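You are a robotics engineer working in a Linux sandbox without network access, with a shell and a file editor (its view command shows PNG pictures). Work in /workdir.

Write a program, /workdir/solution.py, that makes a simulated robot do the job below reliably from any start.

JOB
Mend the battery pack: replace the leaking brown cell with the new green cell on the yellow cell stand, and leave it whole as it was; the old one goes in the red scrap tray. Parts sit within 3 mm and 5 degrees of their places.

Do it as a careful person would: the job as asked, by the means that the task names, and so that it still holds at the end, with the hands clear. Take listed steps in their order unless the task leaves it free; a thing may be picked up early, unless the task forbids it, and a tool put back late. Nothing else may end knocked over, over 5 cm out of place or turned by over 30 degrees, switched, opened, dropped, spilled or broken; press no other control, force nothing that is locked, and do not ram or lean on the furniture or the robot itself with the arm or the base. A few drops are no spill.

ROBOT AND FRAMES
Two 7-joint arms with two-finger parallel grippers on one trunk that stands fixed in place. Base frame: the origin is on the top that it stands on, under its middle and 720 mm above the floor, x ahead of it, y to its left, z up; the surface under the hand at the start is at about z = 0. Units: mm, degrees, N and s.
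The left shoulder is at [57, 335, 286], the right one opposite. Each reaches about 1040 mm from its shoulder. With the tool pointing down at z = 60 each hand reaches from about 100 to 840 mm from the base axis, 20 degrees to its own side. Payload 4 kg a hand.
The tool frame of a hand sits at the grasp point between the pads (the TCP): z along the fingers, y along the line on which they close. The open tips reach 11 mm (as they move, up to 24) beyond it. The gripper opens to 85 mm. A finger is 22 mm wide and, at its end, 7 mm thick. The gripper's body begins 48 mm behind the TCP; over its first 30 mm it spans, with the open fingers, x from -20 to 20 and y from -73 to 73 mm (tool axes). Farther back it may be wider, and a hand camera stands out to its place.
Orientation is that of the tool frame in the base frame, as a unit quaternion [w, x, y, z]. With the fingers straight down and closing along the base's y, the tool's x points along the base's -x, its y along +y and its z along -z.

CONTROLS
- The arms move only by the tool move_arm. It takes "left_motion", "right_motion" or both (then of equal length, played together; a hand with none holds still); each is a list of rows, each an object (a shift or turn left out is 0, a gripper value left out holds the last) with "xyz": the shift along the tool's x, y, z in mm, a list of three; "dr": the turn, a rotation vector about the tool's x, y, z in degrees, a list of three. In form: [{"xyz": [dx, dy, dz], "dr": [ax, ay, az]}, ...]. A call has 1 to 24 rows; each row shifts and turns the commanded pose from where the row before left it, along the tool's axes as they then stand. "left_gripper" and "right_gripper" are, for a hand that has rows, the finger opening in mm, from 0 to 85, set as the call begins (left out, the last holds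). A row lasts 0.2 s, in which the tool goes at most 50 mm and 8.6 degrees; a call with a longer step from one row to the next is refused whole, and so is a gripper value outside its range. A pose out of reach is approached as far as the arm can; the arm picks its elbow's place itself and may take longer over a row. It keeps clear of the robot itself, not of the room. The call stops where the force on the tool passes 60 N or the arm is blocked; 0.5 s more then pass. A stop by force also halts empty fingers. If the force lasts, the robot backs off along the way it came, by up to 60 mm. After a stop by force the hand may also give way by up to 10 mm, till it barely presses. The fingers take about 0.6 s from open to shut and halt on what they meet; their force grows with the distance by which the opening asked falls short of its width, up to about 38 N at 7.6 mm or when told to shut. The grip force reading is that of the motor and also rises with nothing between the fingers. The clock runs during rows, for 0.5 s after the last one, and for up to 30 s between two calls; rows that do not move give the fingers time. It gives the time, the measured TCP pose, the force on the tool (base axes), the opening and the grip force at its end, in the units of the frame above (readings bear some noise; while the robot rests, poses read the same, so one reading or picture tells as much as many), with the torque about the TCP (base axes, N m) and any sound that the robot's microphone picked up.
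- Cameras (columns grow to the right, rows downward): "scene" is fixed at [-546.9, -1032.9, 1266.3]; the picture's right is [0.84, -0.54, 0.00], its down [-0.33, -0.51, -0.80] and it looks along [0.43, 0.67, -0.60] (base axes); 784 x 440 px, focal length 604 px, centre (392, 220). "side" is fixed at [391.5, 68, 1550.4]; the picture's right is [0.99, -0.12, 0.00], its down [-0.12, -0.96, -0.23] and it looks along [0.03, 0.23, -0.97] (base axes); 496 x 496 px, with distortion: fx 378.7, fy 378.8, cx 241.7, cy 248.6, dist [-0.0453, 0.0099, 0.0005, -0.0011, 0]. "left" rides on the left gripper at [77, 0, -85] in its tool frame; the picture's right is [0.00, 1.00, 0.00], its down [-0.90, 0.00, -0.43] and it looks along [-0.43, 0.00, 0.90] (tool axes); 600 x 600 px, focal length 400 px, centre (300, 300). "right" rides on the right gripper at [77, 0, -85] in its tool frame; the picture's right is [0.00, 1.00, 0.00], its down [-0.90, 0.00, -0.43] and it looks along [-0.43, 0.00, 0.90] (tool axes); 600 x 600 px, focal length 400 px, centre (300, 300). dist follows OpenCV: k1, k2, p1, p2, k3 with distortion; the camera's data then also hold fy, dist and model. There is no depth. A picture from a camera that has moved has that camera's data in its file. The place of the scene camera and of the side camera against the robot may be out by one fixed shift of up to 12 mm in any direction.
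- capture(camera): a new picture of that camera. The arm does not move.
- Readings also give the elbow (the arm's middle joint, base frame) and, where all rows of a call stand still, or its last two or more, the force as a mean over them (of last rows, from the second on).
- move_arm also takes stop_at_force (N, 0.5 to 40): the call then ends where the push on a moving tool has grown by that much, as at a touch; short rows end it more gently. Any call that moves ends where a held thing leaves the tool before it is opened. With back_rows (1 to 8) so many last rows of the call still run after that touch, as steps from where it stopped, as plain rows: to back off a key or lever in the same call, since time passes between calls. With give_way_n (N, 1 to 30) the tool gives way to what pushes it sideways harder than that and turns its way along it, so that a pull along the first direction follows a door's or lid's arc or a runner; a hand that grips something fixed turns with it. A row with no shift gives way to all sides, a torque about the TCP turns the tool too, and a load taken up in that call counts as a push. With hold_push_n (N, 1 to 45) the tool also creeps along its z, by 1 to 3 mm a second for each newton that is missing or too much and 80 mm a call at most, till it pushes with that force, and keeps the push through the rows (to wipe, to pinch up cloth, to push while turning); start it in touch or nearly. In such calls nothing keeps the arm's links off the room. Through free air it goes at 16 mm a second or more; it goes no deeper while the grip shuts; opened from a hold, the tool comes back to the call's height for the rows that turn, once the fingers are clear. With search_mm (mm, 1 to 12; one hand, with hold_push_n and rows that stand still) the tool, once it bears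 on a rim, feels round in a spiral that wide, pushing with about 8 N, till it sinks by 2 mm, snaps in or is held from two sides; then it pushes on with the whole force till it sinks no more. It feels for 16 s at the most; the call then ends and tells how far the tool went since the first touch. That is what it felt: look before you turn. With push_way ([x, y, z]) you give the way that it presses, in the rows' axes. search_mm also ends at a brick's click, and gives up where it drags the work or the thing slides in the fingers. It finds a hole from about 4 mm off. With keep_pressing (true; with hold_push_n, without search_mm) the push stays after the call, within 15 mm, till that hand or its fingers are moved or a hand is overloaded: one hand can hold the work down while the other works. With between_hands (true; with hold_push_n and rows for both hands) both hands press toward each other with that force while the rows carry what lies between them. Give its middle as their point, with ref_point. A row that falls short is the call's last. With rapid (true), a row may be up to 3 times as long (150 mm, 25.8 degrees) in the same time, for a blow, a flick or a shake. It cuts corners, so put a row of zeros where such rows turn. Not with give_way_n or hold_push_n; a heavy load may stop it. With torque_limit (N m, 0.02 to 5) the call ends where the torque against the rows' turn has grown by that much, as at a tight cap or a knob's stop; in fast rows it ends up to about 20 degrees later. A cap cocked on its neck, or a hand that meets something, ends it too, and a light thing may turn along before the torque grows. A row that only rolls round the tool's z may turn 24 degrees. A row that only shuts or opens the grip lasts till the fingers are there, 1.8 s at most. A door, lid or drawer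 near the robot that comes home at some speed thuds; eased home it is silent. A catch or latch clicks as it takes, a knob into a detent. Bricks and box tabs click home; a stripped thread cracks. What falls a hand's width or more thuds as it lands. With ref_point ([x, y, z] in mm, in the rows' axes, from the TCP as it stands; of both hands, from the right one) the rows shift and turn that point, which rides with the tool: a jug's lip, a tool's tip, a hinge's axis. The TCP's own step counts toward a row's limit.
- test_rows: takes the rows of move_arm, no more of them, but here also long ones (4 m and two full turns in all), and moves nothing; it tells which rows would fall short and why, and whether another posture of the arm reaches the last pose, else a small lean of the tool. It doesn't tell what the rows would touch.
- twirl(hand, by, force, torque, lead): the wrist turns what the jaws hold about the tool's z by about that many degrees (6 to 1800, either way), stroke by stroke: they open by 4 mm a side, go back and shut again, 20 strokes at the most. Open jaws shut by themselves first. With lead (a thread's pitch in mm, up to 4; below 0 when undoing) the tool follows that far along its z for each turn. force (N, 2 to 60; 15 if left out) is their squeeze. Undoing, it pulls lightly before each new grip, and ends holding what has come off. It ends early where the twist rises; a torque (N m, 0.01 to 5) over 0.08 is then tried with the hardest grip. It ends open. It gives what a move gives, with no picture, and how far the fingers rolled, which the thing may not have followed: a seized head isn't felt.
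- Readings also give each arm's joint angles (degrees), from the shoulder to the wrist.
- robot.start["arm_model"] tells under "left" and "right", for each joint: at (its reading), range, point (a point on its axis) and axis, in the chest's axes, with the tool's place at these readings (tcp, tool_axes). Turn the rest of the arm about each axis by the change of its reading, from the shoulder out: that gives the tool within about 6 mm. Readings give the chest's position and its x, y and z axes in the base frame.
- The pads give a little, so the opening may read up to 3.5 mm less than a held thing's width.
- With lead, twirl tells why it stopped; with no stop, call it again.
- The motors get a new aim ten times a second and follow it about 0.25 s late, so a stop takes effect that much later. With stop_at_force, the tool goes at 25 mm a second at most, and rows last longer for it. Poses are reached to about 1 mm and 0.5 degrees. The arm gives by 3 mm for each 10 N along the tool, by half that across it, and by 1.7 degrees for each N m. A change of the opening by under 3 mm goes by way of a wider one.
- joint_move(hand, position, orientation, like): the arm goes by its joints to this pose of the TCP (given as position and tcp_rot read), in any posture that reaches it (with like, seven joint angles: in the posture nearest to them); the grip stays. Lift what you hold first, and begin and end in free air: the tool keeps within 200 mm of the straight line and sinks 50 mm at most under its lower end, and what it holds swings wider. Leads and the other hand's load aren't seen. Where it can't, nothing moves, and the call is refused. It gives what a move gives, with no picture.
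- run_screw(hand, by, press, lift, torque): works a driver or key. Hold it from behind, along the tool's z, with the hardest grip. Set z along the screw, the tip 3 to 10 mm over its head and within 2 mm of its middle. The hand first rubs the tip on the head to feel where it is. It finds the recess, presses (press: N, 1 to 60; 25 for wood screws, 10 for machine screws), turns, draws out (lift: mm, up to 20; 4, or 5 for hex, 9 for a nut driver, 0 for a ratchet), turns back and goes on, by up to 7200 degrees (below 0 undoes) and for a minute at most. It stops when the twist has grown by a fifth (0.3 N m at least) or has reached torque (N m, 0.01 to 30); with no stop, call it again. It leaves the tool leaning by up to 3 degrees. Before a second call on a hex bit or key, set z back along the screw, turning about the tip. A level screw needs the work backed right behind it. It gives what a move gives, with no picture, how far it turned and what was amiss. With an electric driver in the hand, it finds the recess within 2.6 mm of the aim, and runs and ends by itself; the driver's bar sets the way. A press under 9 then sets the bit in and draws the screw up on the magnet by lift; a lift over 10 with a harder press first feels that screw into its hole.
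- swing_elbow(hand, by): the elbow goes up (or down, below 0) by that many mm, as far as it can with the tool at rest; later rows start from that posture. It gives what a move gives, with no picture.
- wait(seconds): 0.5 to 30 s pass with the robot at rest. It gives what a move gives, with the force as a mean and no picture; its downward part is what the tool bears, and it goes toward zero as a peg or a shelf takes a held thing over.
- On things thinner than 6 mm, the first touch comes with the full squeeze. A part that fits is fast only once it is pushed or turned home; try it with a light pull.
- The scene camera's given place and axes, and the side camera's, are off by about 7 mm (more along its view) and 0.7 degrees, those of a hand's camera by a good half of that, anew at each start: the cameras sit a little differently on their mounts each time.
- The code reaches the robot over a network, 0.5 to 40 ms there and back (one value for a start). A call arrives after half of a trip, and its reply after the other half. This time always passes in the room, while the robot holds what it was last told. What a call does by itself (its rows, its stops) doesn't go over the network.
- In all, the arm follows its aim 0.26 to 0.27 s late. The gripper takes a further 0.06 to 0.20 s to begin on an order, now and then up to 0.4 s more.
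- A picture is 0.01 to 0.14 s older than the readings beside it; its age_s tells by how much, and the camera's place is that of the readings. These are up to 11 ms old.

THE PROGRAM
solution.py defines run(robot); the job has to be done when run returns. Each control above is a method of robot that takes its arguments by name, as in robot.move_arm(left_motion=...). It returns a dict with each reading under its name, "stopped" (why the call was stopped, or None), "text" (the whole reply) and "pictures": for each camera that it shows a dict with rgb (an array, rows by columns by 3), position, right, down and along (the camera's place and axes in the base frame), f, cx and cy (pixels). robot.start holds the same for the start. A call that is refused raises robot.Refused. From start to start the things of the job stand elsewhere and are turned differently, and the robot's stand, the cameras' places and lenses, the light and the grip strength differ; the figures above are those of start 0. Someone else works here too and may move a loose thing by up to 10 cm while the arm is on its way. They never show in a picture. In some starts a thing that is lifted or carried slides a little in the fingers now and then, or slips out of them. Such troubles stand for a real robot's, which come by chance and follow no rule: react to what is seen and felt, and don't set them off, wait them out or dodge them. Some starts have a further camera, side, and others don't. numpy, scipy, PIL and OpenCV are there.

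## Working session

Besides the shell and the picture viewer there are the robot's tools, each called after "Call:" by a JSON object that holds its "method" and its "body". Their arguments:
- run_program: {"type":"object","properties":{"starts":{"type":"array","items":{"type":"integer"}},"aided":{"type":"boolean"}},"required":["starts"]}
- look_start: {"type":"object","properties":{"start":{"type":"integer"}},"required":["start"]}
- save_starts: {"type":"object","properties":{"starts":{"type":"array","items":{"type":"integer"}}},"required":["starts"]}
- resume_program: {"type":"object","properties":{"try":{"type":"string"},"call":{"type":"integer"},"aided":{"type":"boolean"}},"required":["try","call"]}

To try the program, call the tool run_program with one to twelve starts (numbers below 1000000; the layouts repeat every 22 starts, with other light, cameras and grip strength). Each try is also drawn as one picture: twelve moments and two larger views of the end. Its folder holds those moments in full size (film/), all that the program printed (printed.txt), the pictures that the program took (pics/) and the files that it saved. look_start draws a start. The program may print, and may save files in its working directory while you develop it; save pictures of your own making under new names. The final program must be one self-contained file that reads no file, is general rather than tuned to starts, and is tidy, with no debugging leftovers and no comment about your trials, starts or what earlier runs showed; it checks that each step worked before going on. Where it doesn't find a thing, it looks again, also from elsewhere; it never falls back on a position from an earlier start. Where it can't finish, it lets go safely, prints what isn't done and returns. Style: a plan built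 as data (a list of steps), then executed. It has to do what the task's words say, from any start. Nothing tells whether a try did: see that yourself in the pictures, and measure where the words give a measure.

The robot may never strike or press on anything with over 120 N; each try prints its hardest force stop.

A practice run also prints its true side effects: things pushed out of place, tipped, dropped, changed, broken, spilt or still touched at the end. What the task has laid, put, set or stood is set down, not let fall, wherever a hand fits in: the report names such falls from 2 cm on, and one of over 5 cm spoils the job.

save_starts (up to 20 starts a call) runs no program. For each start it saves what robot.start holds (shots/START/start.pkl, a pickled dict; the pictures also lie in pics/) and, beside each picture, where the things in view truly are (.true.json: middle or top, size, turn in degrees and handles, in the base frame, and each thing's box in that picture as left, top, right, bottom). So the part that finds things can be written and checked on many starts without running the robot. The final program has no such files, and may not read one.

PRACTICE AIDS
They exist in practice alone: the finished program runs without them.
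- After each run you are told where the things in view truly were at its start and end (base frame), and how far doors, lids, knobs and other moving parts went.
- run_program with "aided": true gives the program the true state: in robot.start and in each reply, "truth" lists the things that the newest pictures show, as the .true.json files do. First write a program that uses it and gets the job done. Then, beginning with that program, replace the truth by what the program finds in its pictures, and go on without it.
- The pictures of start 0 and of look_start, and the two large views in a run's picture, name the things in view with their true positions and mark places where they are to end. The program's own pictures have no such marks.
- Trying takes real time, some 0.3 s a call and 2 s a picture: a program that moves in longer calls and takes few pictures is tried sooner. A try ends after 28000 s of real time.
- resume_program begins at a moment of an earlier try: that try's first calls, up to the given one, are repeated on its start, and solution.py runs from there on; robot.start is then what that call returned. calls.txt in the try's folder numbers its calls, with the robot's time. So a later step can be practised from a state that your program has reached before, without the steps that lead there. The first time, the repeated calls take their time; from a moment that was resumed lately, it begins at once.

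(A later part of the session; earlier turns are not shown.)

```bash
cd /workdir; sed -n 1,330p src/p5*.py
```

```text
# ---------------------------------------------------------------- grasps and places

HOVER = 45
OVER_PACK = 92


def hung(yaw, lean=0.0, roll=0.0):
    """Fingers down, the camera towards the yaw; the hand leans that way by lean, and to its left by roll."""
    return turn(z=yaw + 180) @ turn(y=-lean) @ turn(x=roll) @ FINGERS_DOWN


def pinch(lean, floor, middle):
    """A leaning tool whose finger tips stay above floor, and whose pads cross the z axis at the height middle."""
    tips = floor + 11 * abs(np.sin(np.radians(lean)))
    return shift(z=middle) @ hung(0, lean) @ shift(z=(middle - tips) / np.cos(np.radians(lean)) - 24)


def stands(pose):
    return pose[2, 2] > 0.7


def grasps(thing, pose):
    """Ways to take the thing at that pose, as (cost, tool poses); all poses of one way hold it alike."""
    if thing.name == 'cover':
        ways = [(abs(lean) / 5 + abs(x) / 5, [flat(x, 0, yaw) @ pinch(lean, 33, 48)])
                for yaw in (0, 180) for lean in (0, -12, 12, -24, 24, -36) for x in (0, -20, 20, -36, 36)]
    elif thing.name == 'board':
        ways = [(abs(lean) / 2, [turn(z=yaw) @ pinch(lean, 4.5, 10)]) for yaw in (0, 180) for lean in (0, -12, 12, 24)]
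    elif abs(pose[2, 2]) > 0.7:
        foot, yaws = UPRIGHT if stands(pose) else END_FOR_END, range(0, 360, 180 if thing.fitted else 20)
        ways = [(abs(lean) / 5, [foot @ turn(z=yaw) @ pinch(lean, 39 - abs(lean) / 6, 55) for yaw in yaws])
                for lean in (0, -13, 13, -25, 25)]
    else:
        level = inv(pose) @ flat(*place(pose, [(0, 0, 42)])[0, :2], yaw_of(pose @ turn(y=-90)), pose[2, 3] - 9)
        ways = [(abs(lean) / 8, [level @ turn(z=yaw) @ pinch(lean, 2, 9)])
                for yaw in (0, 180) for lean in (0, -20, 20, -35, 35, -45, 45, -55, 55)]
    return [(cost, pose @ np.array(tools)) for cost, tools in ways]


def nose_presses(pack):
    """Poses of a shut hand whose tips just touch the nose of the pack, with their costs."""
    poses, costs = [], []
    for yaw, lean, roll in itertools.product(range(-90, 91, 30), (20, 32, 44, 56), range(0, 360, 45)):
        tool = hung(yaw, lean) @ turn(z=roll)
        corners = place(tool, lattice((-11, -7, 24), (11, 7, 24)))
        lowest = corners[corners[:, 2] < corners[:, 2].min() + 1].mean(0)
        poses.append(pack.pose @ NOSE_TOP @ shift(*-lowest) @ tool)
        costs.append(lean ** 2 / 200 + abs(yaw) / 20)
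    return np.array(poses), np.array(costs)


@dataclass
class Places:
    """Poses to one of which a thing is to go, what each costs, and from how high it is lowered."""
    poses: np.ndarray
    costs: np.ndarray = 0.0
    rise: float = HOVER

    def paths(self, hold):
        return descents(self.poses @ inv(hold), self.rise)


def tray_places(tray):
    """Places for a cell on the floor of the tray, the flatter the cheaper."""
    poses, costs = [], []
    for yaw, x, side in itertools.product((0, 20, 40, 140, 160, 180, 200, 220, 320, 340), (0, -9, 9), (0, 180)):
        spot = tray.pose @ flat(x, 0, yaw, TRAY_FLOOR)
        for tilt in (90, 80, 70, 62):
            poses.append(spot @ shift(x=-CELL_LENGTH / 2) @ turn(y=tilt) @ shift(x=-9) @ turn(z=side))
            costs.append((90 - tilt) / 3 + abs(x) / 4 + 6 * abs(np.sin(np.radians(yaw))))
        poses.append(spot @ turn(z=side / 2))
        costs.append(50 + abs(x) / 4)
    return Places(np.array(poses), np.array(costs))


def seat_places(pack, thing):
    poses = [pack.pose @ thing.seat @ turn(z=yaw) for yaw in ((0, 180) if thing.is_cell else (0,))]
    return Places(np.array(poses), rise=OVER_PACK - thing.seat[2, 3])


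# ---------------------------------------------------------------- the bench

BEYOND_BENCH = [box(UPRIGHT, (-500, -900, 0), (900, -500, 70)), box(UPRIGHT, (-500, -900, 0), (900, -590, 200)),
                box(UPRIGHT, (-500, 500, 0), (900, 900, 200)), box(UPRIGHT, (-900, -900, 0), (-180, 900, 900))]
ANY_THING = box(UPRIGHT, (*BENCH[0], 0), (*BENCH[1], 110))
ANY_LEAFLET = box(UPRIGHT, (280, -250, 0), (600, 470, 280))
LOOKOUTS = [    # x, y, yaw
    (190, 70, 180), (220, -160, 180), (230, 190, 90), (130, -60, 100), (330, -220, 0), (250, -400, 0), (560, -300, 0)]
RESTS = {'left': (380, 640, 400), 'right': (380, -430, 380)}
ON_TABLE = np.array([20, 20, 0, 0, 0, 20.0])
NEAR_TABLE = np.array([20, 20, 3, 0, 0, 20.0])
ON_PACK = np.array([5, 5, 3, 2, 2, 5.0])
IN_WELL = np.array([1, 1, 1, 0, 0, 0.0])
MOUNT_SLACK = np.array([3, 3, 5, 0.3, 0.3, 0.3])
GRID = 5


class Bench:
    """The two hands and what is known of the things before them."""

    def __init__(self, robot):
        self.things = make_things()
        self.pack = self.things['pack']
        self.left, self.right = Hand(robot, 'left', self.obstacles), Hand(robot, 'right', self.obstacles)
        self.left.other, self.right.other = self.right, self.left
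        self.grid = np.dstack(np.meshgrid(*[np.arange(a, b, GRID) for a, b in zip(*BENCH)], 0.0, indexing='ij'))
        self.bare = np.zeros(self.grid.shape[:2], bool)
        self.set_fitted(self.things['cover'], True)

    def set_fitted(self, thing, fitted):
        thing.fitted, thing.pose = fitted, None
        dress(self.pack, self.things['cover'], self.things['board'])

    def pose_of(self, thing):
        return self.pack.pose @ thing.seat if thing.fitted else thing.pose

    def has_seat(self, thing):
        return thing.seat is not None and self.pack.pose is not None

    def holder_of(self, thing):
        return next((hand for hand in (self.left, self.right) if hand.load is thing), None)

    def lost(self):
        return [thing for thing in self.things.values()
                if thing.pose is None and not thing.fitted and not self.holder_of(thing)]

    def obstacles(self):
        """The things that are known, and all the room that a lost one may take up."""
        lost = self.lost()
        solids = [box(thing.pose, *block) for thing in self.things.values() if thing.pose is not None
                  for block in thing.blocks]
        return solids + BEYOND_BENCH + [ANY_THING] * bool(lost) + [ANY_LEAFLET] * (self.things['leaflet'] in lost)

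    def rest(self, hand):
        if norm(hand.pose[:3, 3] - RESTS[hand.side]) > 20:
            poses = np.array([shift(*RESTS[hand.side]) @ hung(yaw) for yaw in range(0, 360, 30)])
            hand.approach(poses[:, None], 0, hand.gap, 'its resting place')

    # ---- finding things

    @staticmethod
    def match(thing, view, pose):
        """The thing on the table near that pose; a camera that is not calibrated may see it too high or too low."""
        match = fit([view], thing.patches, pose, shift(*pose[:3, 3]), ON_TABLE if view.calibrated else NEAR_TABLE)
        match.pose[2, 3] = pose[2, 3]
        return match

    def matches_on_pack(self, thing, view):
        """The part in its seat, or caught above it."""
        if not self.has_seat(thing) or (thing.is_cell and self.things['old cell'].fitted):
            return []
        seat = self.pack.pose @ thing.seat
        if thing.is_cell:
            return [fit([view], thing.patches[-1:], seat, seat, IN_WELL, reaches=(8, 4, 3))]
        return [fit([view], thing.patches, pose, pose, ON_PACK) for pose in (above(seat, z) for z in (0, 10, 25, 40))]

    def search(self, thing, view, least):
        """The best match of the thing, where it should be or else elsewhere, that has at least so many points."""
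        matches = [] if thing.pose is None else [self.match(thing, view, thing.pose)]
        if not matches or matches[0].share < 0.8:
            others = [other for other in self.things.values() if other is not thing and other.pose is not None
                      and thing.colours[0] in other.colours]
            usable = view.free & view.paint([lattice((*BENCH[0], 0), (*BENCH[1], 0), 30)])
            usable &= ~view.paint([place(other.pose, other.points(20)) for other in others])
            matches += [self.match(thing, view, pose) for pose in view.guesses(thing, usable)]
            matches += [match for match in self.matches_on_pack(thing, view) if match.share > 0.6]
        return max((match for match in matches if match.share > 0.45 and match.count >= least), default=None,
                   key=lambda match: match.merit * (1.3 if thing.keeps_heading(match.pose) else 1))

    def sight(self, thing, view, least=14):
        """Brings what is known of the thing up to date. Tells whether the picture shows it."""
        match = self.search(thing, view, least)
        if match:
            thing.pose, thing.last_pose, thing.view = match.pose, match.pose, view
            if self.has_seat(thing) and thing.offset(match.pose, self.pack.pose @ thing.seat) < 4.5:
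                self.set_fitted(thing, True)
        return bool(match)

    def refind(self, thing, view):
        if not self.sight(thing, view, 30):
            thing.pose = None
            raise Trouble(f'the {thing.name} is not where it was')

    def views_of(self, point, distance, yaw, aside=0.0, leans=(0, -12, -25)):
        """Tool poses that show the point in the upper half of the picture, with their costs."""
        poses, costs = [], []
        for swivel, lean, roll, more in itertools.product((0, -20, 20, -45, 45), leans, (0, -15, 15), (1, 1.25)):
            tool = hung(yaw + swivel, lean, roll)
            seen = place(tool @ self.right.mount, [np.multiply((aside, -0.15, 1), distance * more)])[0]
            poses.append(shift(*(point - seen)) @ tool)
            costs.append(abs(swivel) / 5 + abs(lean + 12) / 6 + abs(roll) / 3 + (more - 1) * 30)
        return np.array(poses), np.array(costs)

    def close_up(self, thing, distance=190, yaw=None, aside=0.0):
        points = place(thing.pose, thing.points(20))
        yaw = yaw_of(self.right.pose) if yaw is None else yaw
        return self.right.look_at(points, *self.views_of(points.mean(0), distance, yaw, aside))

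    def overview(self, x, y, yaw, distance):
        poses, costs = self.views_of((x, y, 0), distance, yaw)
        view = self.right.look_at(lattice((x - 100, y - 100, 0), (x + 100, y + 100, 0), 50), poses, costs)
        self.bare |= view.read(view.maps['table'] * view.free, view.project(self.grid)) > 0.5
        return view

    def lookouts(self):
        """Pictures in which to look for lost things: of the places where they last were, then of the whole bench."""
        for thing in self.lost():
            if thing.last_pose is not None:
                yield self.overview(*thing.last_pose[:2, 3], yaw_of(self.right.pose), 350)
        for x, y, yaw in LOOKOUTS:
            yield self.overview(x, y, yaw, 500)

    def survey(self, least=2):
        """Finds all that is lost, with at least so many pictures."""
        self.rest(self.left)
        for count, view in enumerate(self.lookouts(), 1):
            for thing in self.lost():
                self.sight(thing, view)
            if count >= least and not self.lost():
                return
        if [thing.name for thing in self.lost()] != ['stand']:
            raise Trouble('not found: ' + ', '.join(thing.name for thing in self.lost()))
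        del self.things['stand']

    def calibrate(self):
        """Finds how the right camera sits on its hand, from pictures of the pack taken all round."""
        pack, hand, views = self.pack, self.right, []
        bearing = np.degrees(np.arctan2(*(pack.pose[:2, 3] - hand.arm.shoulder[:2])[::-1]))
        for distance, yaw, aside in ((260, 90, -0.3), (260, 90, 0.3), (190, 15, 0), (240, -60, 0.3), (240, -60, -0.3)):
            believed = pack.pose
            views.append(self.close_up(pack, distance, bearing + yaw, aside))
            self.refind(pack, views[-1])
            if len(views) > 1 and apart(believed, pack.pose)[0] > 25:
                raise Trouble('the pack has been moved')
        match = fit(views, pack.patches, pack.pose, pack.pose, ON_TABLE, MOUNT_SLACK, (32, 20, 12, 6, 4, 3))
        if match.share < 0.7:
            raise Trouble('the pictures of the pack do not agree')
        pack.pose, hand.mount, hand.calibrated = match.pose, hand.mount @ match.mount, True
        for thing in self.things.values():
            if thing.view and thing is not pack:
                thing.view.pose, thing.view.calibrated = thing.view.tool @ hand.mount, True
                self.sight(thing, thing.view)

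    def check_pack(self, hand):
        """Sees with this hand that the pack is still in its place, which also calibrates the hand's camera roughly."""
        pack, view = self.pack, hand.look()
        seen = self.search(pack, view, 60)
        if not seen or max(np.divide(apart(seen.pose, pack.pose), (5 if hand.calibrated else 15, 4))) > 1:
            pack.pose = None
            raise Trouble('the pack is not where it was')
        if not hand.calibrated:
            view.pose = shift(*(pack.pose - seen.pose)[:3, 3]) @ view.pose
            fit([view], pack.patches, pack.pose, pack.pose, 0, MOUNT_SLACK * (1, 1, 1, 0.2, 0.2, 0.2), (24, 12, 6, 3))
            hand.mount, hand.calibrated = inv(view.tool) @ view.pose, True

    def inspect_new_cell(self):
        """Sees from close by whether the new cell stands or lies, and which end is its white one."""
        cell, hand = self.things['new cell'], self.right

        def ends_facing(cameras):
            ends = np.array([cell.pose, cell.pose @ END_FOR_END])
            sights = cameras[..., None, :3, 3] - place(ends, [(0, 0, CELL_LENGTH)])[:, 0]
            return ends, (sights * ends[:, :3, 2]).sum(-1) / norm(sights, axis=-1)

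        for _ in range(3):
            points = place(cell.pose, cell.points(20))
            choices = [self.views_of(points.mean(0), 190, yaw, leans=(-12, 10, 25)) for yaw in range(0, 360, 90)]
            poses, costs = (np.concatenate(column) for column in zip(*choices))
            view = hand.look_at(points, poses, costs + 200 * (0.5 - ends_facing(poses @ hand.mount)[1].max(1)).clip(0))
            self.refind(cell, view)
            if cell.fitted:
                return
            ends, facing = ends_facing(view.pose)
            if facing.max() > 0.3:
                end = ends[facing.argmax()]
                plain = view.share_of('green', place(end, drum(4, CELL_LENGTH))) > 0.5
                cell.pose = cell.last_pose = end @ END_FOR_END if plain else end
                return
        raise Trouble('neither end of the new cell can be seen')

    def spot_old_cell(self):
        view = self.close_up(self.pack, 190, yaw_of(self.pack.pose) + 180)
        self.refind(self.pack, view)
        rims = [place(self.pack.pose @ well, drum(8.4, 64.5)) for well in WELLS]
        brown = np.array([view.share_of('brown', rim) - view.share_of('green', rim) for rim in rims])
        if np.sort(brown)[-1] < np.sort(brown)[-2] + 0.3:
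            raise Trouble('no single cell looks brown')
        self.things['old cell'].seat = self.things['new cell'].seat = WELLS[brown.argmax()]

    def free_places(self, thing, near):
        """Places on bare table from which the right hand can take the thing again; roomy and near ones are cheap.

        A cell that cannot be stood up at once may be laid where a leaning hand can get at it.
        """
        spots = self.grid[::5, ::5][(self.bare & (self.grid[..., 0] < 400))[::5, ::5]]
        around = cv2.distanceTransform(np.pad(self.bare, 1).astype(np.uint8), cv2.DIST_L2, 5)[1:-1, 1:-1] * GRID
        found = []
        for rest, lean, extra in [(UPRIGHT, 0, 0), (LYING, 45, 80)][:1 + thing.is_cell]:
            poses = np.array([shift(*spot) @ pose for spot in spots for pose in turned(rest, 30)])
            points = place(poses, thing.points(25))
            cells = ((points[..., :2] - BENCH[0]) / GRID).round().astype(int).clip(0, np.array(around.shape) - 1)
            room = np.minimum(around[cells[..., 0], cells[..., 1]], nearest(self.obstacles() + TRUNK, points)).min(1)
            costs = extra + (min(70, 30 + points[..., 2].max()) - room).clip(0) / 2
            costs += 4 * exposure(poses[:, :3, 3]) + norm(poses[:, :2, 3] - near[:2, 3], axis=1) / 25
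            cheapest = np.array([number for number in np.argsort(costs) if room[number] > 20][:240], int)
            tools = np.concatenate([tools for _, tools in grasps(thing, rest)])
            tools = [tool for tool in tools if abs(np.degrees(np.arcsin(tool[:3, 2] @ (-1, 0, 0))) - lean) < 1
                     and abs(tool[1, 1]) > 0.999 and (lean or norm(tool[:2, 3]) < 1)]
            ease = np.full(len(cheapest), -np.inf)
            for tool in tools:
                paths = descents(poses[cheapest] @ inv(rest) @ tool, HOVER)
                scores, numbers, _ = self.right.options(paths, 0, opening(thing), alone=True)
                np.maximum.at(ease, numbers, scores)
            found += [(poses[number], costs[number] + (60 - score) / 2)
                      for number, score in zip(cheapest, ease) if np.isfinite(score)]
        if not found:
            raise Trouble(f'there is no free place for the {thing.name}')
        return Places(*(np.array(column) for column in zip(*found)))


# ---------------------------------------------------------------- the job

NUDGES = [(0, 0), (0, 0), (1, 0), (-1, 0), (0, 1), (0, -1), (1.8, 0), (-1.8, 0)]    # along and across the pack


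class Job(Bench):
    """The steps. Each goes by the state that it finds, so it can be tried again after any trouble."""
```

```bash
cd /workdir; sed -n 331,640p src/p5*.py; cat dev/dbg.py dev/build.sh dev/w.py dev/ed.py dev/sum.py
```

```text
    def plan_grasp(self, thing, places, rise):
        """The best grasp from which one of the places can be reached, as a tool pose and a posture above it."""
        hand, gap, pose, best = self.right, opening(thing), self.pose_of(thing), (-np.inf, None, None)
        for cost, tools in grasps(thing, pose):
            score, number, posture = hand.best(descents(tools, rise), cost, gap)
            if score + 60 - np.min(places.costs) > best[0]:
                hold = held_as(thing, inv(tools[number]) @ pose)
                score += max(hand.options(places.paths(hold), places.costs, gap)[0], default=-np.inf)
                best = max(best, (score, tools[number], posture), key=lambda item: item[0])
        if best[1] is None:
            raise Trouble(f'no grasp takes the {thing.name} to its place')
        return best[1:]

    def take(self, thing, places):
        """Grasps the thing so that it can go to one of the places. Gives the tool pose at which it is lifted clear."""
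        hand = self.right
        for _ in range(4):
            believed = self.pose_of(thing)
            rise = max(HOVER, OVER_PACK - believed[2, 3]) if self.on_pack(thing) else HOVER
            tool, posture = self.plan_grasp(thing, places, rise)
            hand.fingers(opening(thing))
            hand.travel(posture)
            self.refind(self.pack if thing.fitted else thing, hand.look())
            pose = self.pose_of(thing)
            if thing.is_cell and not thing.fitted and stands(inv(believed) @ pose):
                pose = pose @ turn(z=-yaw_of(inv(believed) @ pose))
            tool = pose @ inv(believed) @ tool
            if max(apart(hand.pose, above(tool, rise))) < 8:
                hand.grasp(thing, pose, tool)
                return above(tool, rise)
        raise Trouble(f'the {thing.name} does not stay in its place')

    def pick(self, thing, places):
        clear = self.take(thing, places)
        self.set_fitted(thing, False)
        self.right.line(clear, 4)

    def put(self, hand, places, container=None):
        """Sets the load down at the best of the places, which may be in a container."""
        thing = hand.load
        goal = places.poses[hand.approach(places.paths(hand.hold), places.costs, opening(thing), 'a place to set down')]
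        view = hand.look()
        if container:
            believed = container.pose
            self.refind(container, view)
            if max(apart(believed, container.pose)) > 6:
                raise Trouble(f'the {container.name} has been moved')
            goal = container.pose @ inv(believed) @ goal
        down = goal @ inv(hand.hold)
        hand.line(above(down, HOVER))
        if not hand.feel(above(down, 10), 4) and not hand.feel(above(down, -8), 1.5):
            raise Trouble(f'the {thing.name} did not touch down')
        if hand.pose[2, 3] > down[2, 3] + 6:
            raise Trouble(f'the {thing.name} touched something too early')
        hand.release()
        thing.pose = goal
        hand.line(above(hand.aim, HOVER))

    def on_pack(self, thing):
        return thing.fitted or (not thing.is_cell and thing.pose[2, 3] > 20)

    def in_tray(self, cell):
        middle = place(inv(self.things['tray'].pose) @ cell.pose, [(0, 0, CELL_LENGTH / 2)])[0]
        return abs(middle[0]) < 50 and abs(middle[1]) < 35

    def plan_opening(self):
        """Which hand pulls the cover and which holds the nose down, each with its pose and posture."""
        cover = self.things['cover']
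        pull_costs, pulls = (np.array(column) for column in zip(*grasps(cover, self.pose_of(cover))))
        presses, press_costs = nose_presses(self.pack)
        pulls, rise, gap = pulls[:, 0], OVER_PACK - cover.seat[2, 3], opening(cover)
        lifted = box(self.pose_of(cover), (-73, -21, 0), (73, 21, 63 + rise))
        best = (-np.inf, None, None)
        for puller, holder, crossing in ((self.left, self.right, 0), (self.right, self.left, 25)):
            pulling = puller.options(descents(pulls, rise), pull_costs + crossing, gap, alone=True)
            scores, numbers, postures = holder.options(descents(above(presses, 8), 20), press_costs, 0, alone=True)
            if not len(scores):
                continue
            low = holder.arm.follow(postures, presses[numbers])[0]
            centres, radii = holder.arm.spheres(np.vstack([postures, low]), 0)
            cover_room = (lifted(centres) - radii).min(1)
            for score, number, posture in zip(*pulling):
                if score + scores[0] + 37 < best[0]:
                    break
                q = puller.arm.follow([posture] * 2, descents(pulls[[number]], rise)[0])[0]
                spheres, sizes = puller.arm.spheres(q, gap)
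                room = balls(spheres.reshape(-1, 3), np.tile(sizes + sizes.clip(0, 50) / 5, 2))(centres) - radii
                room = np.minimum(room.min(1), cover_room * 2).reshape(2, -1).min(0)
                totals = np.where(room > 5, score + scores + 1.5 * room.clip(0, 25), -np.inf)
                choice = totals.argmax()
                if totals[choice] > best[0]:
                    best = (totals[choice], (puller, pulls[number], posture),
                            (holder, presses[numbers[choice]], postures[choice]))
        if best[1] is None:
            raise Trouble('the hands cannot both get at the pack')
        return best[1:]

    def pull_cover(self):
        cover = self.things['cover']
        self.rest(self.left)
        self.refind(self.pack, self.close_up(self.pack))
        (puller, pull, pull_posture), (holder, press, press_posture) = self.plan_opening()
        puller.fingers(opening(cover))
        holder.fingers(0)
        for hand in (self.right, self.left):
            hand.travel(pull_posture if hand is puller else press_posture)
        self.check_pack(puller)
        puller.grasp(cover, self.pose_of(cover), pull)
        if not holder.feel(above(press, -8), 2, 5) or holder.pose[2, 3] > press[2, 3] + 5:
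            raise Trouble('the holding hand missed the nose')
        holder.rows([{'xyz': [0, 0, 0]}] * 3, hold_push_n=15, push_way=(-holder.pose[2, :3]).tolist(), keep_pressing=True)
        if puller.feel(above(pull, 12), 1, 30) or puller.weight() > 2.5:
            puller.straight(pull, 1)
            raise Trouble('the cover does not come off')
        self.set_fitted(cover, False)
        puller.line(above(pull, OVER_PACK - cover.seat[2, 3]), 4)
        holder.back_off(holder.pose[2, 3] + 35)

    def lower_into_seat(self, thing, seat):
        """Feels the load down to this pose; where it catches on a rim, it is tried again a little to the side."""
        hand, lift = self.right, 0

        def height():
            return (hand.pose @ hand.hold - seat)[2, 3]

        for x, y in NUDGES:
            goal = shift(*self.pack.pose[:3, :3] @ (x, y, 0)) @ seat @ inv(hand.hold)
            hand.line(above(goal, height() + lift), 2)
            if not hand.feel(above(goal, -6)):
                break
            if 'snap' in hand.reply['text'] or abs(height()) < 2.5:
                return
            hand.look()
            if abs(height()) < 2.5:
                return
            lift = 4
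        raise Trouble(f'the {thing.name} does not find its seat')

    # ---- the steps of the plan

    def get_ready(self):
        for hand in (self.left, self.right):
            hand.fingers(85)
            hand.line(above(hand.aim, max(0, 380 - hand.aim[2, 3])), 25)

    def set_aside(self, name):
        thing = self.things[name]
        if not self.holder_of(thing) and self.on_pack(thing):
            if name == 'cover' and thing.fitted:
                self.pull_cover()
            else:
                self.pick(thing, self.free_places(thing, self.pack.pose))
        hand = self.holder_of(thing)
        if hand:
            with contextlib.suppress(NoWay):
                self.rest(hand.other)
            self.put(hand, self.free_places(thing, self.pack.pose))
        self.rest(self.left)

    def scrap_old_cell(self):
        cell, tray = self.things['old cell'], self.things['tray']
        if not self.right.load and (cell.fitted or not self.in_tray(cell)):
            self.pick(cell, tray_places(tray))
        if self.right.load:
            self.put(self.right, tray_places(tray), tray)
        view = self.close_up(tray)
        self.refind(tray, view)
        if view.share_of('brown', place(tray.pose, lattice((-48, -33, 12), (48, 33, 12), 2))) < 0.03:
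            cell.pose = None
            raise Trouble('the old cell is not in the tray')

    def stand_new_cell(self):
        cell = self.things['new cell']
        for _ in range(4):
            self.inspect_new_cell()
            if cell.fitted or stands(cell.pose):
                return
            places = self.free_places(cell, cell.pose)
            self.pick(cell, places)
            self.put(self.right, places)
        raise Trouble('the new cell does not stand')

    def fit_in(self, name):
        thing, pack, hand = self.things[name], self.pack, self.right
        gap = opening(thing)

        def best_side():
            return hand.best(seat_places(pack, thing).paths(hand.hold), 0, gap)[1]

        if hand.load and (best_side() is None or not stands(hand.pose @ hand.hold)):
            self.put(hand, self.free_places(thing, hand.pose))
        if not hand.load and not thing.fitted and thing.is_cell:
            self.stand_new_cell()
        if thing.fitted:
            return
        if not hand.load:
            self.pick(thing, seat_places(pack, thing))
        side = best_side()
        if side is None:
            raise Trouble(f'the {name} cannot be brought to its seat')
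        hover = seat_places(pack, thing).paths(hand.hold)[side, 0]
        offsets = np.array(list(itertools.product((-30, 0, 30, 60), (-90, -70, -50, 50, 70, 90), (10, 40))))
        poses = np.array([shift(*(turn(z=yaw_of(hover))[:3, :3] @ offset)) @ hover for offset in offsets])
        self.refind(pack, hand.look_at(place(pack.pose, pack.points(15)), poses, norm(offsets, axis=1) / 8))
        places = seat_places(pack, thing)
        hand.approach(places.paths(hand.hold)[[side]], 0, gap, f'the seat of the {name}')
        self.lower_into_seat(thing, places.poses[side])
        hand.release()
        hand.line(above(hand.aim, HOVER))
        view = self.close_up(pack, 210)
        self.sight(thing, view)
        if not thing.fitted:
            raise Trouble(f'the {name} is not in its seat')

    def secure_cover(self):
        """Presses the cover home; a light pull must then bring the weight of the whole pack."""
        cover, hand = self.things['cover'], self.right
        if not cover.fitted:
            self.fit_in('cover')
        clear = self.take(cover, seat_places(self.pack, cover))
        hand.feel(above(hand.aim, -8), 1, 10)
        pressed = hand.aim
        hand.line(above(pressed, 5), 1)
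        weight = hand.weight()
        hand.feel(above(pressed, -2), 1)
        hand.release()
        hand.line(clear)
        if weight < 2:
            raise Trouble('the cover has not caught')

    def withdraw(self):
        self.rest(self.left)
        self.rest(self.right)

    # ---- after trouble

    def recover(self):
        """Frees the hands, and finds what has been lost."""
        for hand in (self.left, self.right):
            hand.shunned += [hand.goal] * (hand.goal is not None)
            if hand.load and hand.load.fitted:
                hand.release()
        for hand in (self.left, self.right, self.left):
            hand.back_off(200)
        if self.lost():
            self.survey(1)

    def let_go(self):
        """Sets down what is still held, and takes the hands away."""
        for hand in (self.left, self.right):
            if hand.load:
                try:
                    self.put(hand, self.free_places(hand.load, hand.pose))
                except Trouble:
                    hand.straight(above(hand.aim, -hand.aim[2, 3]), 4, stop_at_force=TOUCH)
                    hand.release()
            hand.back_off(200)
        self.withdraw()


PLAN = [
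    ('raise the hands', Job.get_ready),
    ('find the things on the bench', Job.survey),
    ('calibrate the hand camera', Job.calibrate),
    ('look at the new cell', Job.inspect_new_cell),
    ('take the cover off', Job.set_aside, 'cover'),
    ('take the contact board off', Job.set_aside, 'board'),
    ('find the leaking cell', Job.spot_old_cell),
    ('put the leaking cell in the scrap tray', Job.scrap_old_cell),
    ('fit the new cell', Job.fit_in, 'new cell'),
    ('fit the contact board', Job.fit_in, 'board'),
    ('fit the cover', Job.fit_in, 'cover'),
    ('press the cover home and try it', Job.secure_cover),
    ('take the hands away', Job.withdraw),
]
TRIES = 6


def attempt(job, title, step, *arguments):
    """Does one step, again and again if need be. Tells whether it worked."""
    job.left.shunned, job.right.shunned = [], []
    for tried in range(TRIES):
        try:
            if tried:
                job.recover()
            step(job, *arguments)
            return True
        except Trouble as trouble:
            print(f'{title}: {trouble}')
    return False


def run(robot):
    job = Job(robot)
    for number, step in enumerate(PLAN):
        if not attempt(job, *step):
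            try:
                job.let_go()
            except Trouble as trouble:
                print(f'let go: {trouble}')
            print('Not done: ' + '; '.join(title for title, *_ in PLAN[number:]))
            return
    print('The pack is mended.')


# ======== development only
import pickle, builtins
np.set_printoptions(precision=1, suppress=True, linewidth=200)
_LOG = open('log.txt', 'w')
def print(*a):
    builtins.print(*a, file=_LOG, flush=True)
    if not str(a[0]).startswith((' ', '==')): builtins.print(*a)
_N = {'pack': 'battery pack case', 'cover': 'pack cover', 'board': 'blue contact board', 'tray': 'red scrap tray',
      'stand': 'yellow cell stand', 'leaflet': 'leaflet', 'new cell': 'green cell', 'old cell': 'brown'}
_C = {'pack': (17.5, 0, 39), 'cover': (0, 0, 31), 'board': (0, 0, 7), 'tray': (0, 0, 3), 'stand': (0, 0, 10),
      'leaflet': (24, 0, 162.5), 'new cell': (0, 0, 32.5), 'old cell': (0, 0, 32.5)}
_S = dict(n=0, truth=None, t=0, calls=0)
def _ps(T): return np.r_[T[:3, 3], turn_of(T)]
def _err(thing, pose):
    c = place(pose, [_C[thing.name]])[0]; tilt = np.degrees(np.arccos(np.clip(pose[2, 2], -1, 1)))
    ts = [t for t in _S['truth'] or [] if _N[thing.name] in t['name'] and ('centre' in t or 'top' in t)]
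    if not ts: return f'{c} yaw {yaw_of(pose):.1f} tilt {tilt:.1f}'
    t = min(ts, key=lambda t: norm(np.array(t.get('centre', t.get('top'))) - c))
    return f"{c} err {c - t.get('centre', t.get('top'))} yaw {yaw_of(pose):.1f}/{t.get('yaw')} tilt {tilt:.1f}/{t.get('tilt')}"
class _Spy:
    def __init__(s, robot): s.robot = robot
    def __getattr__(s, k): return getattr(s.robot, k)
    def capture(s, camera):
        r = s.robot.capture(camera=camera); _S['truth'] = r.get('truth'); _S['n'] += 1; _S['calls'] += 1; job = _S['job']; h = getattr(job, camera)
        pickle.dump(dict(picture=r['pictures'][camera], tool=h.pose, mount=h.mount, gap=h.gap, truth=r.get('truth'), side=camera, load=h.load and h.load.name, hold=h.hold,
                         calibrated=h.calibrated, poses={k: t.pose for k, t in job.things.items()}, last={k: t.last_pose for k, t in job.things.items()},
                         fitted={k: t.fitted for k, t in job.things.items()}, seat=job.things['old cell'].seat, time=_S['t']), open(f"look_{_S['n']:02d}.pkl", 'wb'))
        return r
_look = Hand.look
def look(self):
    h0 = self.hold; view = _look(self)
    if self.load:
        v = View(dict(self.picture, rgb=view.rgb), self.pose, self.mount, self.gap); m = fit([v], self.load.patches, self.pose @ self.hold, self.pose, IN_FINGERS)
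        print(f"  #{_S['n']} held {self.load.name} {m.share:.2f} n{m.count} d", _ps(self.hold @ inv(h0)), _err(self.load, self.pose @ self.hold))
    return view
Hand.look = look
_search = Bench.search
def search(self, thing, view, least):
    m = _search(self, thing, view, least)
    print(f"  #{_S['n']} {thing.name}", f'{m.share:.2f} n{m.count} ' + _err(thing, m.pose) if m else 'NOT SEEN'); return m
Bench.search = search
_hop = Hand.hop
def hop(self, q):
    q0 = self.q; ok = _hop(self, q)
    if not ok: print('   REFUSED', q0, q, self.arm.forward(q[None])[0][0][:3, 3], np.min(self.clearance(np.linspace(q0, q, 10), self.gap, True), 1))
    return ok
Hand.hop = hop
_call = Hand.note
def call(self, reply):
    _S['calls'] += 1
    try: _call(self, reply)
    finally:
        L = self.reply; _S['t'] = L['time']
        extra = [l[:130] for l in L['text'].split('\n') if l.startswith(('heard', 'out of', 'warn')) or 'reach' in l]
        if L['stopped'] or extra:
            print(f"   t{L['time']:.0f} c{_S['calls']} {self.side} {self.pose[:3, 3]} F{self.force} gap {self.gap}", ('touch' if 'as was asked' in L['stopped'] else L['stopped'][:200]) if L['stopped'] else '', *extra)
Hand.note = call
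_grasp = Hand.grasp
def grasp(self, thing, *a):
    _grasp(self, thing, *a); print(f'   grasp {self.side} {thing.name} gap {self.gap} tcp {self.pose[:3, 3]} lean {np.degrees(np.arccos(min(1, -self.pose[2, 2]))):.0f} F{self.force}')
Hand.grasp = grasp
_lis = Job.lower_into_seat
def lis(self, thing, seat):
    print(f'   seat {(seat @ inv(self.right.hold))[:3, 3]}'); _lis(self, thing, seat)
Job.lower_into_seat = lis
_w = Hand.weight
def weight(self):
    w = _w(self); print('   weight', w); return w
Hand.weight = weight
_init = Bench.__init__
def init(self, robot): _S['job'] = self; _init(self, _Spy(robot))
Bench.__init__ = init
def _wrap(title, step):
    def f(job, *a):
        print(f"== {title} t{_S['t']:.0f} c{_S['calls']}"); ms = [h.mount for h in (job.left, job.right)]; step(job, *a)
        for m, h in zip(ms, (job.left, job.right)):
            if h.mount is not m: print('  mount', h.side, _ps(inv(m) @ h.mount).round(2).tolist(), _err(job.pack, job.pack.pose))
    return f
PLAN = [(t, _wrap(t, s), *a) for t, s, *a in PLAN]
#!/bin/bash
# build.sh [extra dev files]
cd /workdir; cat src/p0_head.py src/p1_geo.py src/p2_things.py src/p3_vision.py src/p4_motion.py src/p5_job.py "$@" > solution.py
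import os
os.environ['OMP_NUM_THREADS']='1'; os.environ['OPENBLAS_NUM_THREADS']='1'
import pickle,json,glob,sys,time
exec(''.join(open(f'/workdir/src/{f}').read() for f in sorted(os.listdir('/workdir/src')) if f.endswith('.py')))
from PIL import Image
from scipy.optimize import least_squares
np.set_printoptions(precision=1,suppress=True,linewidth=200)
_v=open('/workdir/dev/v.py').read(); exec(_v[_v.index('def overlay'):]); exec(_v[_v.index('NOM='):_v.index('def load')])
def look(run,n,mount=None):
    d=glob.glob(f'/workdir/runs/{run:03d}_*')[0]; p=pickle.load(open(f'{d}/look_{n:02d}.pkl','rb'))
    v=View(p['picture'],p['tool'],p['mount'] if mount is None else mount,p['gap']); v.d=p; return v
def lk(d,n,mount=None):
    p=pickle.load(open(f'/workdir/runs/{d}/look_{n:02d}.pkl','rb'))
    v=View(p['picture'],p['tool'],p['mount'] if mount is None else mount,p['gap']); v.d=p; return v
class NoRobot:
    def __init__(s,i=0): s.start=pickle.load(open(f'/workdir/shots/{i}/start.pkl','rb'))
def state(v):
    j=Job(NoRobot()); d=v.d
    for k,t in list(j.things.items()):
        if k not in d['poses']: del j.things[k]; continue
        t.fitted=d['fitted'][k]; t.pose=d['poses'][k]; t.last_pose=d['last'][k]
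    j.things['old cell'].seat=j.things['new cell'].seat=d['seat']; dress(j.pack,j.things['cover'],j.things['board']); return j
def sub(f,a,b):
    f='/workdir/'+f; s=open(f).read(); assert s.count(a)==1,(f,a,s.count(a)); open(f,'w').write(s.replace(a,b))
def between(f,a,b,new):
    f='/workdir/'+f; s=open(f).read(); assert s.count(a)==1,(f,a,s.count(a)); i=s.index(a); j=s.index(b,i) if b else len(s); open(f,'w').write(s[:i]+new+s[j:])
P1,P2,P3,P4,P5='src/p1_geo.py','src/p2_things.py','src/p3_vision.py','src/p4_motion.py','src/p5_job.py'
import sys,glob,re
for d in sorted(glob.glob(f'/workdir/runs/{sys.argv[1]}_*')):
    L=open(d+'/log.txt').read().split('\n'); out=[]; n=None
    for l in L:
        if l.startswith('== '): step=l
        if l.startswith('   seat'): n=[]; z=float(l.strip('] ').split()[-1]); out.append(n)
        elif n is not None and 'touch' in l and l.startswith('   t'): n.append(round(float(l.split(']')[0].split()[-1])-z))
        elif l.startswith('== '): n=None
    lows=[' '.join(l.split()[:5]) for l in L if re.search(r' 0\.[0-5]\d n\d',l) or 'NOT SEEN' in l]
    slides=[l.split('held ')[1].split(']')[0] for l in L if 'held' in l and ' d [' in l and max(abs(float(x)) for x in l.split(' d [')[1].split(']')[0].split()[:3])>4]
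    print(d.split('/')[-1],out,'| low',lows,'| slid',slides,'|',[l.strip()[:110] for l in L if 'REFUSED' in l or 'left the tool' in l])
```

```bash
cd /workdir; cat runs/025_start60/log.txt | cut -c1-230 | head -60; sed -n 40,58p runs/025_start60/calls.txt | cut -c1-260; ls runs/025_start60 runs/025_start60/film
```

```text
== raise the hands t0 c0
== find the things on the bench t4 c4
  #1 leaflet 1.00 n230 [410.7 187.9 130.8] err [ 8.7  2.9 -2.2] yaw 3.6/-87.0 tilt 28.8/0
  #1 pack 0.86 n343 [103.1 159.7  39. ] err [2.1 0.7 0. ] yaw -175.1/-175.0 tilt 0.0/0
  #1 tray 1.00 n125 [  63.5 -171.9    3. ] err [ 3.5 -1.9  0. ] yaw 90.1/-90.0 tilt 0.0/None
  #1 stand 1.00 n59 [ 184.2 -125.1   10. ] err [ 4.2 -0.1  0. ] yaw -0.1/-90.0 tilt 0.0/0
  #1 new cell 0.55 n23 [234.3 111.1  32.5] err [ 0.3  0.1 -0.5] yaw 16.5/-27.0 tilt 0.0/0
== calibrate the hand camera t12 c9
  #3 pack 0.90 n568 [103.  158.9  39. ] err [ 2.  -0.1  0. ] yaw -175.1/-175.0 tilt 0.0/0
  #4 pack 0.84 n560 [101.6 159.3  39. ] err [0.6 0.3 0. ] yaw -175.0/-175.0 tilt 0.0/0
  #5 pack 0.96 n693 [102.1 157.8  39. ] err [ 1.1 -1.2  0. ] yaw -174.9/-175.0 tilt 0.0/0
  #6 pack 0.99 n605 [ 99.5 158.1  39. ] err [-1.5 -0.9  0. ] yaw -175.1/-175.0 tilt 0.0/0
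  #7 pack 0.82 n487 [ 99.9 156.2  39. ] err [-1.1 -2.8  0. ] yaw -175.2/-175.0 tilt 0.0/0
  #7 leaflet 0.90 n209 [409.1 185.9 130.8] err [ 7.1  0.9 -2.2] yaw 3.2/-87.0 tilt 28.8/0
  #7 tray 1.00 n126 [  58.8 -170.5    3. ] err [-1.2 -0.5  0. ] yaw 89.8/-90.0 tilt 0.0/None
  #7 stand 1.00 n59 [ 180.1 -126.2   10. ] err [ 0.1 -1.2  0. ] yaw -0.4/-90.0 tilt 0.0/0
  #7 new cell 0.61 n25 [233.  110.7  32.5] err [-1.  -0.3 -0.5] yaw 9.8/-27.0 tilt 0.0/0
  mount right [-1.9, 1.38, -5.7, 0.27, 0.09, 0.32] [100.5 158.2  39. ] err [-0.5 -0.8  0. ] yaw -175.4/-175.0 tilt 0.0/0
== look at the new cell t31 c20
  #8 new cell 1.00 n90 [233.6 110.   32.5] err [-0.4 -1.  -0.5] yaw 10.5/-27.0 tilt 0.0/0
== take the cover off t34 c22
  #9 pack 0.99 n588 [100.  158.7  39. ] err [-1.  -0.3  0. ] yaw -175.4/-175.0 tilt 0.0/0
  #10 pack 0.92 n557 [104.7 158.3  39. ] err [ 3.7 -0.7  0. ] yaw -175.6/-175.0 tilt 0.0/0
   grasp left cover gap 41.9 tcp [142.2 162.3  89. ] lean 24 F[ 0.1 -0.1 -0. ]
   t72 c39 right [ 22.7 151.4  49.9] F[0.1 0.2 1.4] gap 0.0 touch
   t77 c41 left [141.9 162.4 100.9] F[-0.5 -0.3 -0.3] gap 41.9  heard: pop
   weight 0.61
  #11 held cover 0.93 n573 d [  4.   -0.    0.3  -0.6 -19.    0.6] [ 345.2 -171.4   70.5] err [1.2 0.6 0.5] yaw -150.7/-150.0 tilt 18.9/19
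   t110 c56 left [ 363.8 -161.3   56.6] F[ 0.6  0.4 -0.1] gap 41.9 touch
  mount left [0.96, -4.95, 8.63, -0.02, -0.02, -0.07] [100.  158.7  39. ] err [-61.   83.7   0. ] yaw -175.4/-125.0 tilt 0.0/0
== take the contact board off t121 c63
  #12 pack 0.89 n488 [160.8  75.2  39. ] err [-0.2  0.2  0. ] yaw -124.9/-125.0 tilt 0.0/0
  #13 pack 0.91 n465 [160.5  75.8  39. ] err [-0.5  0.8  0. ] yaw -124.9/-125.0 tilt 0.0/0
   grasp right board gap 16.2 tcp [170.6  89.7  97.2] lean 0 F[ 0.1 -0.1 -0. ]
  #14 held board 1.00 n164 d [ 0.2  0.4 -1.9 -0.2 -0.2  0.5] [215.2   0.2  53.8] err [0.2 0.2 1.8] yaw -120.5/-120.0 tilt 0.1/0
   t154 c81 right [214.8  -0.6  28.1] F[-0.6 -0.5  0.4] gap 16.2 touch
== find the leaking cell t156 c83
  #15 pack 0.98 n289 [160.6  75.8  39. ] err [-0.4 -0.2  0. ] yaw -125.2/-125.0 tilt 0.0/0
== put the leaking cell in the scrap tray t160 c87
  #16 pack 0.97 n296 [160.3  75.3  39. ] err [-0.7 -0.7  0. ] yaw -125.2/-125.0 tilt 0.0/0
   grasp right old cell gap 17.5 tcp [156.4  70.2  66.6] lean 13 F[ 0.3 -0.2  0.2]
  #17 held old cell 0.61 n51 d [-0.2 -0.2 -0.8  0.2  0.1  0. ] [  53.2 -175.9   71.7] err [0.2 0.1 0.7] yaw -130.6/-131.0 tilt 61.5/62
  #17 tray 0.85 n203 [  59.7 -170.3    3. ] err [-0.3 -0.3  0. ] yaw 89.9/-90.0 tilt 0.0/None
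   t186 c102 right [  70.6 -157.9   40.5] F[ 0.9 -0.7  0.5] gap 17.5 touch
  #18 tray 1.00 n217 [  59.6 -170.5    3. ] err [-0.4 -0.5  0. ] yaw 89.8/-90.0 tilt 0.0/None
== fit the new cell t195 c108
  #19 new cell 0.99 n89 [233.6 110.7  32.5] err [-0.4 -0.3 -0.5] yaw 8.7/-27.0 tilt 0.0/0
  #20 new cell 0.93 n110 [232.5 111.4  32.5] err [-1.5  0.4 -0.5] yaw 13.5/-27.0 tilt 0.0/0
   grasp right new cell gap 17.9 tcp [232.4 111.9  62.4] lean 0 F[-0.1  0.2  0.3]
  #21 held new cell 0.76 n74 d [ 1.5 -0.3 -1.3 -0.3  0.  -0. ] [198.8  43.3 135.7] err [-0.2  0.3  1.7] yaw -125.4/59.0 tilt 0.3/0
  #21 pack 0.91 n313 [160.4  75.   39. ] err [ 0.4 -0.   0. ] yaw -125.1/-125.0 tilt 0.0/0
   seat [156.1  69.1  65.1]
   t227 c125 right [155.3  69.   66.5] F[ 0.  -0.6 -0.2] gap 17.9 touch
  #22 new cell 1.00 n29 [156.1  70.2  36.8] err [ 0.1  0.2 -0.2] yaw -125.1/59.0 tilt 0.0/0
== fit the contact board t231 c129
  #23 board 0.90 n197 [215.2  -0.4   7. ] err [ 0.2 -0.4 -0. ] yaw -119.8/-120.0 tilt 0.0/0
   grasp right board gap 16.1 tcp [215.   -0.5  28.5] lean 0 F[0.2 0.1 0.4]
  #24 held board 1.00 n164 d [ 0.2  0.1 -1.4 -0.1 -0.6  0.3] [210.5  24.6 110. ] err [0.5 0.6 2. ] yaw -125.4/-125.0 tilt 0.8/1
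  #24 pack 0.97 n227 [160.1  74.8  39. ] err [ 0.1 -0.2  0. ] yaw -125.3/-125.0 tilt 0.0/0
   seat [169.8  88.8  96.1]
40 73.6 s move_arm
41 76.8 s move_arm
42 78.3 s move_arm
43 81.4 s move_arm
44 83.6 s move_arm
45 86.2 s joint_move
46 88.8 s joint_move
47 90.8 s joint_move
48 92.8 s joint_move
49 94.7 s joint_move
50 98.8 s joint_move
51 100.5 s joint_move
52 102.4 s joint_move
53 102.4 s capture
54 104.8 s move_arm
55 107.1 s move_arm
56 109.7 s move_arm
57 110.6 s move_arm
58 112.2 s move_arm
runs/025_start60:
calls.txt
film
film.png
log.txt
look_01.pkl
look_02.pkl
look_03.pkl
look_04.pkl
look_05.pkl
look_06.pkl
look_07.pkl
look_08.pkl
look_09.pkl
look_10.pkl
look_11.pkl
look_12.pkl
look_13.pkl
look_14.pkl
look_15.pkl
look_16.pkl
look_17.pkl
look_18.pkl
look_19.pkl
look_20.pkl
look_21.pkl
look_22.pkl
look_23.pkl
look_24.pkl
look_25.pkl
look_26.pkl
look_27.pkl
look_28.pkl
look_29.pkl
look_30.pkl
pics
printed.txt
solution.py

runs/025_start60/film:
00_0s.png
01_18s.png
02_40s.png
03_57s.png
04_74s.png
05_101s.png
06_121s.png
07_154s.png
08_187s.png
09_223s.png
10_279s.png
11_314s.png
```

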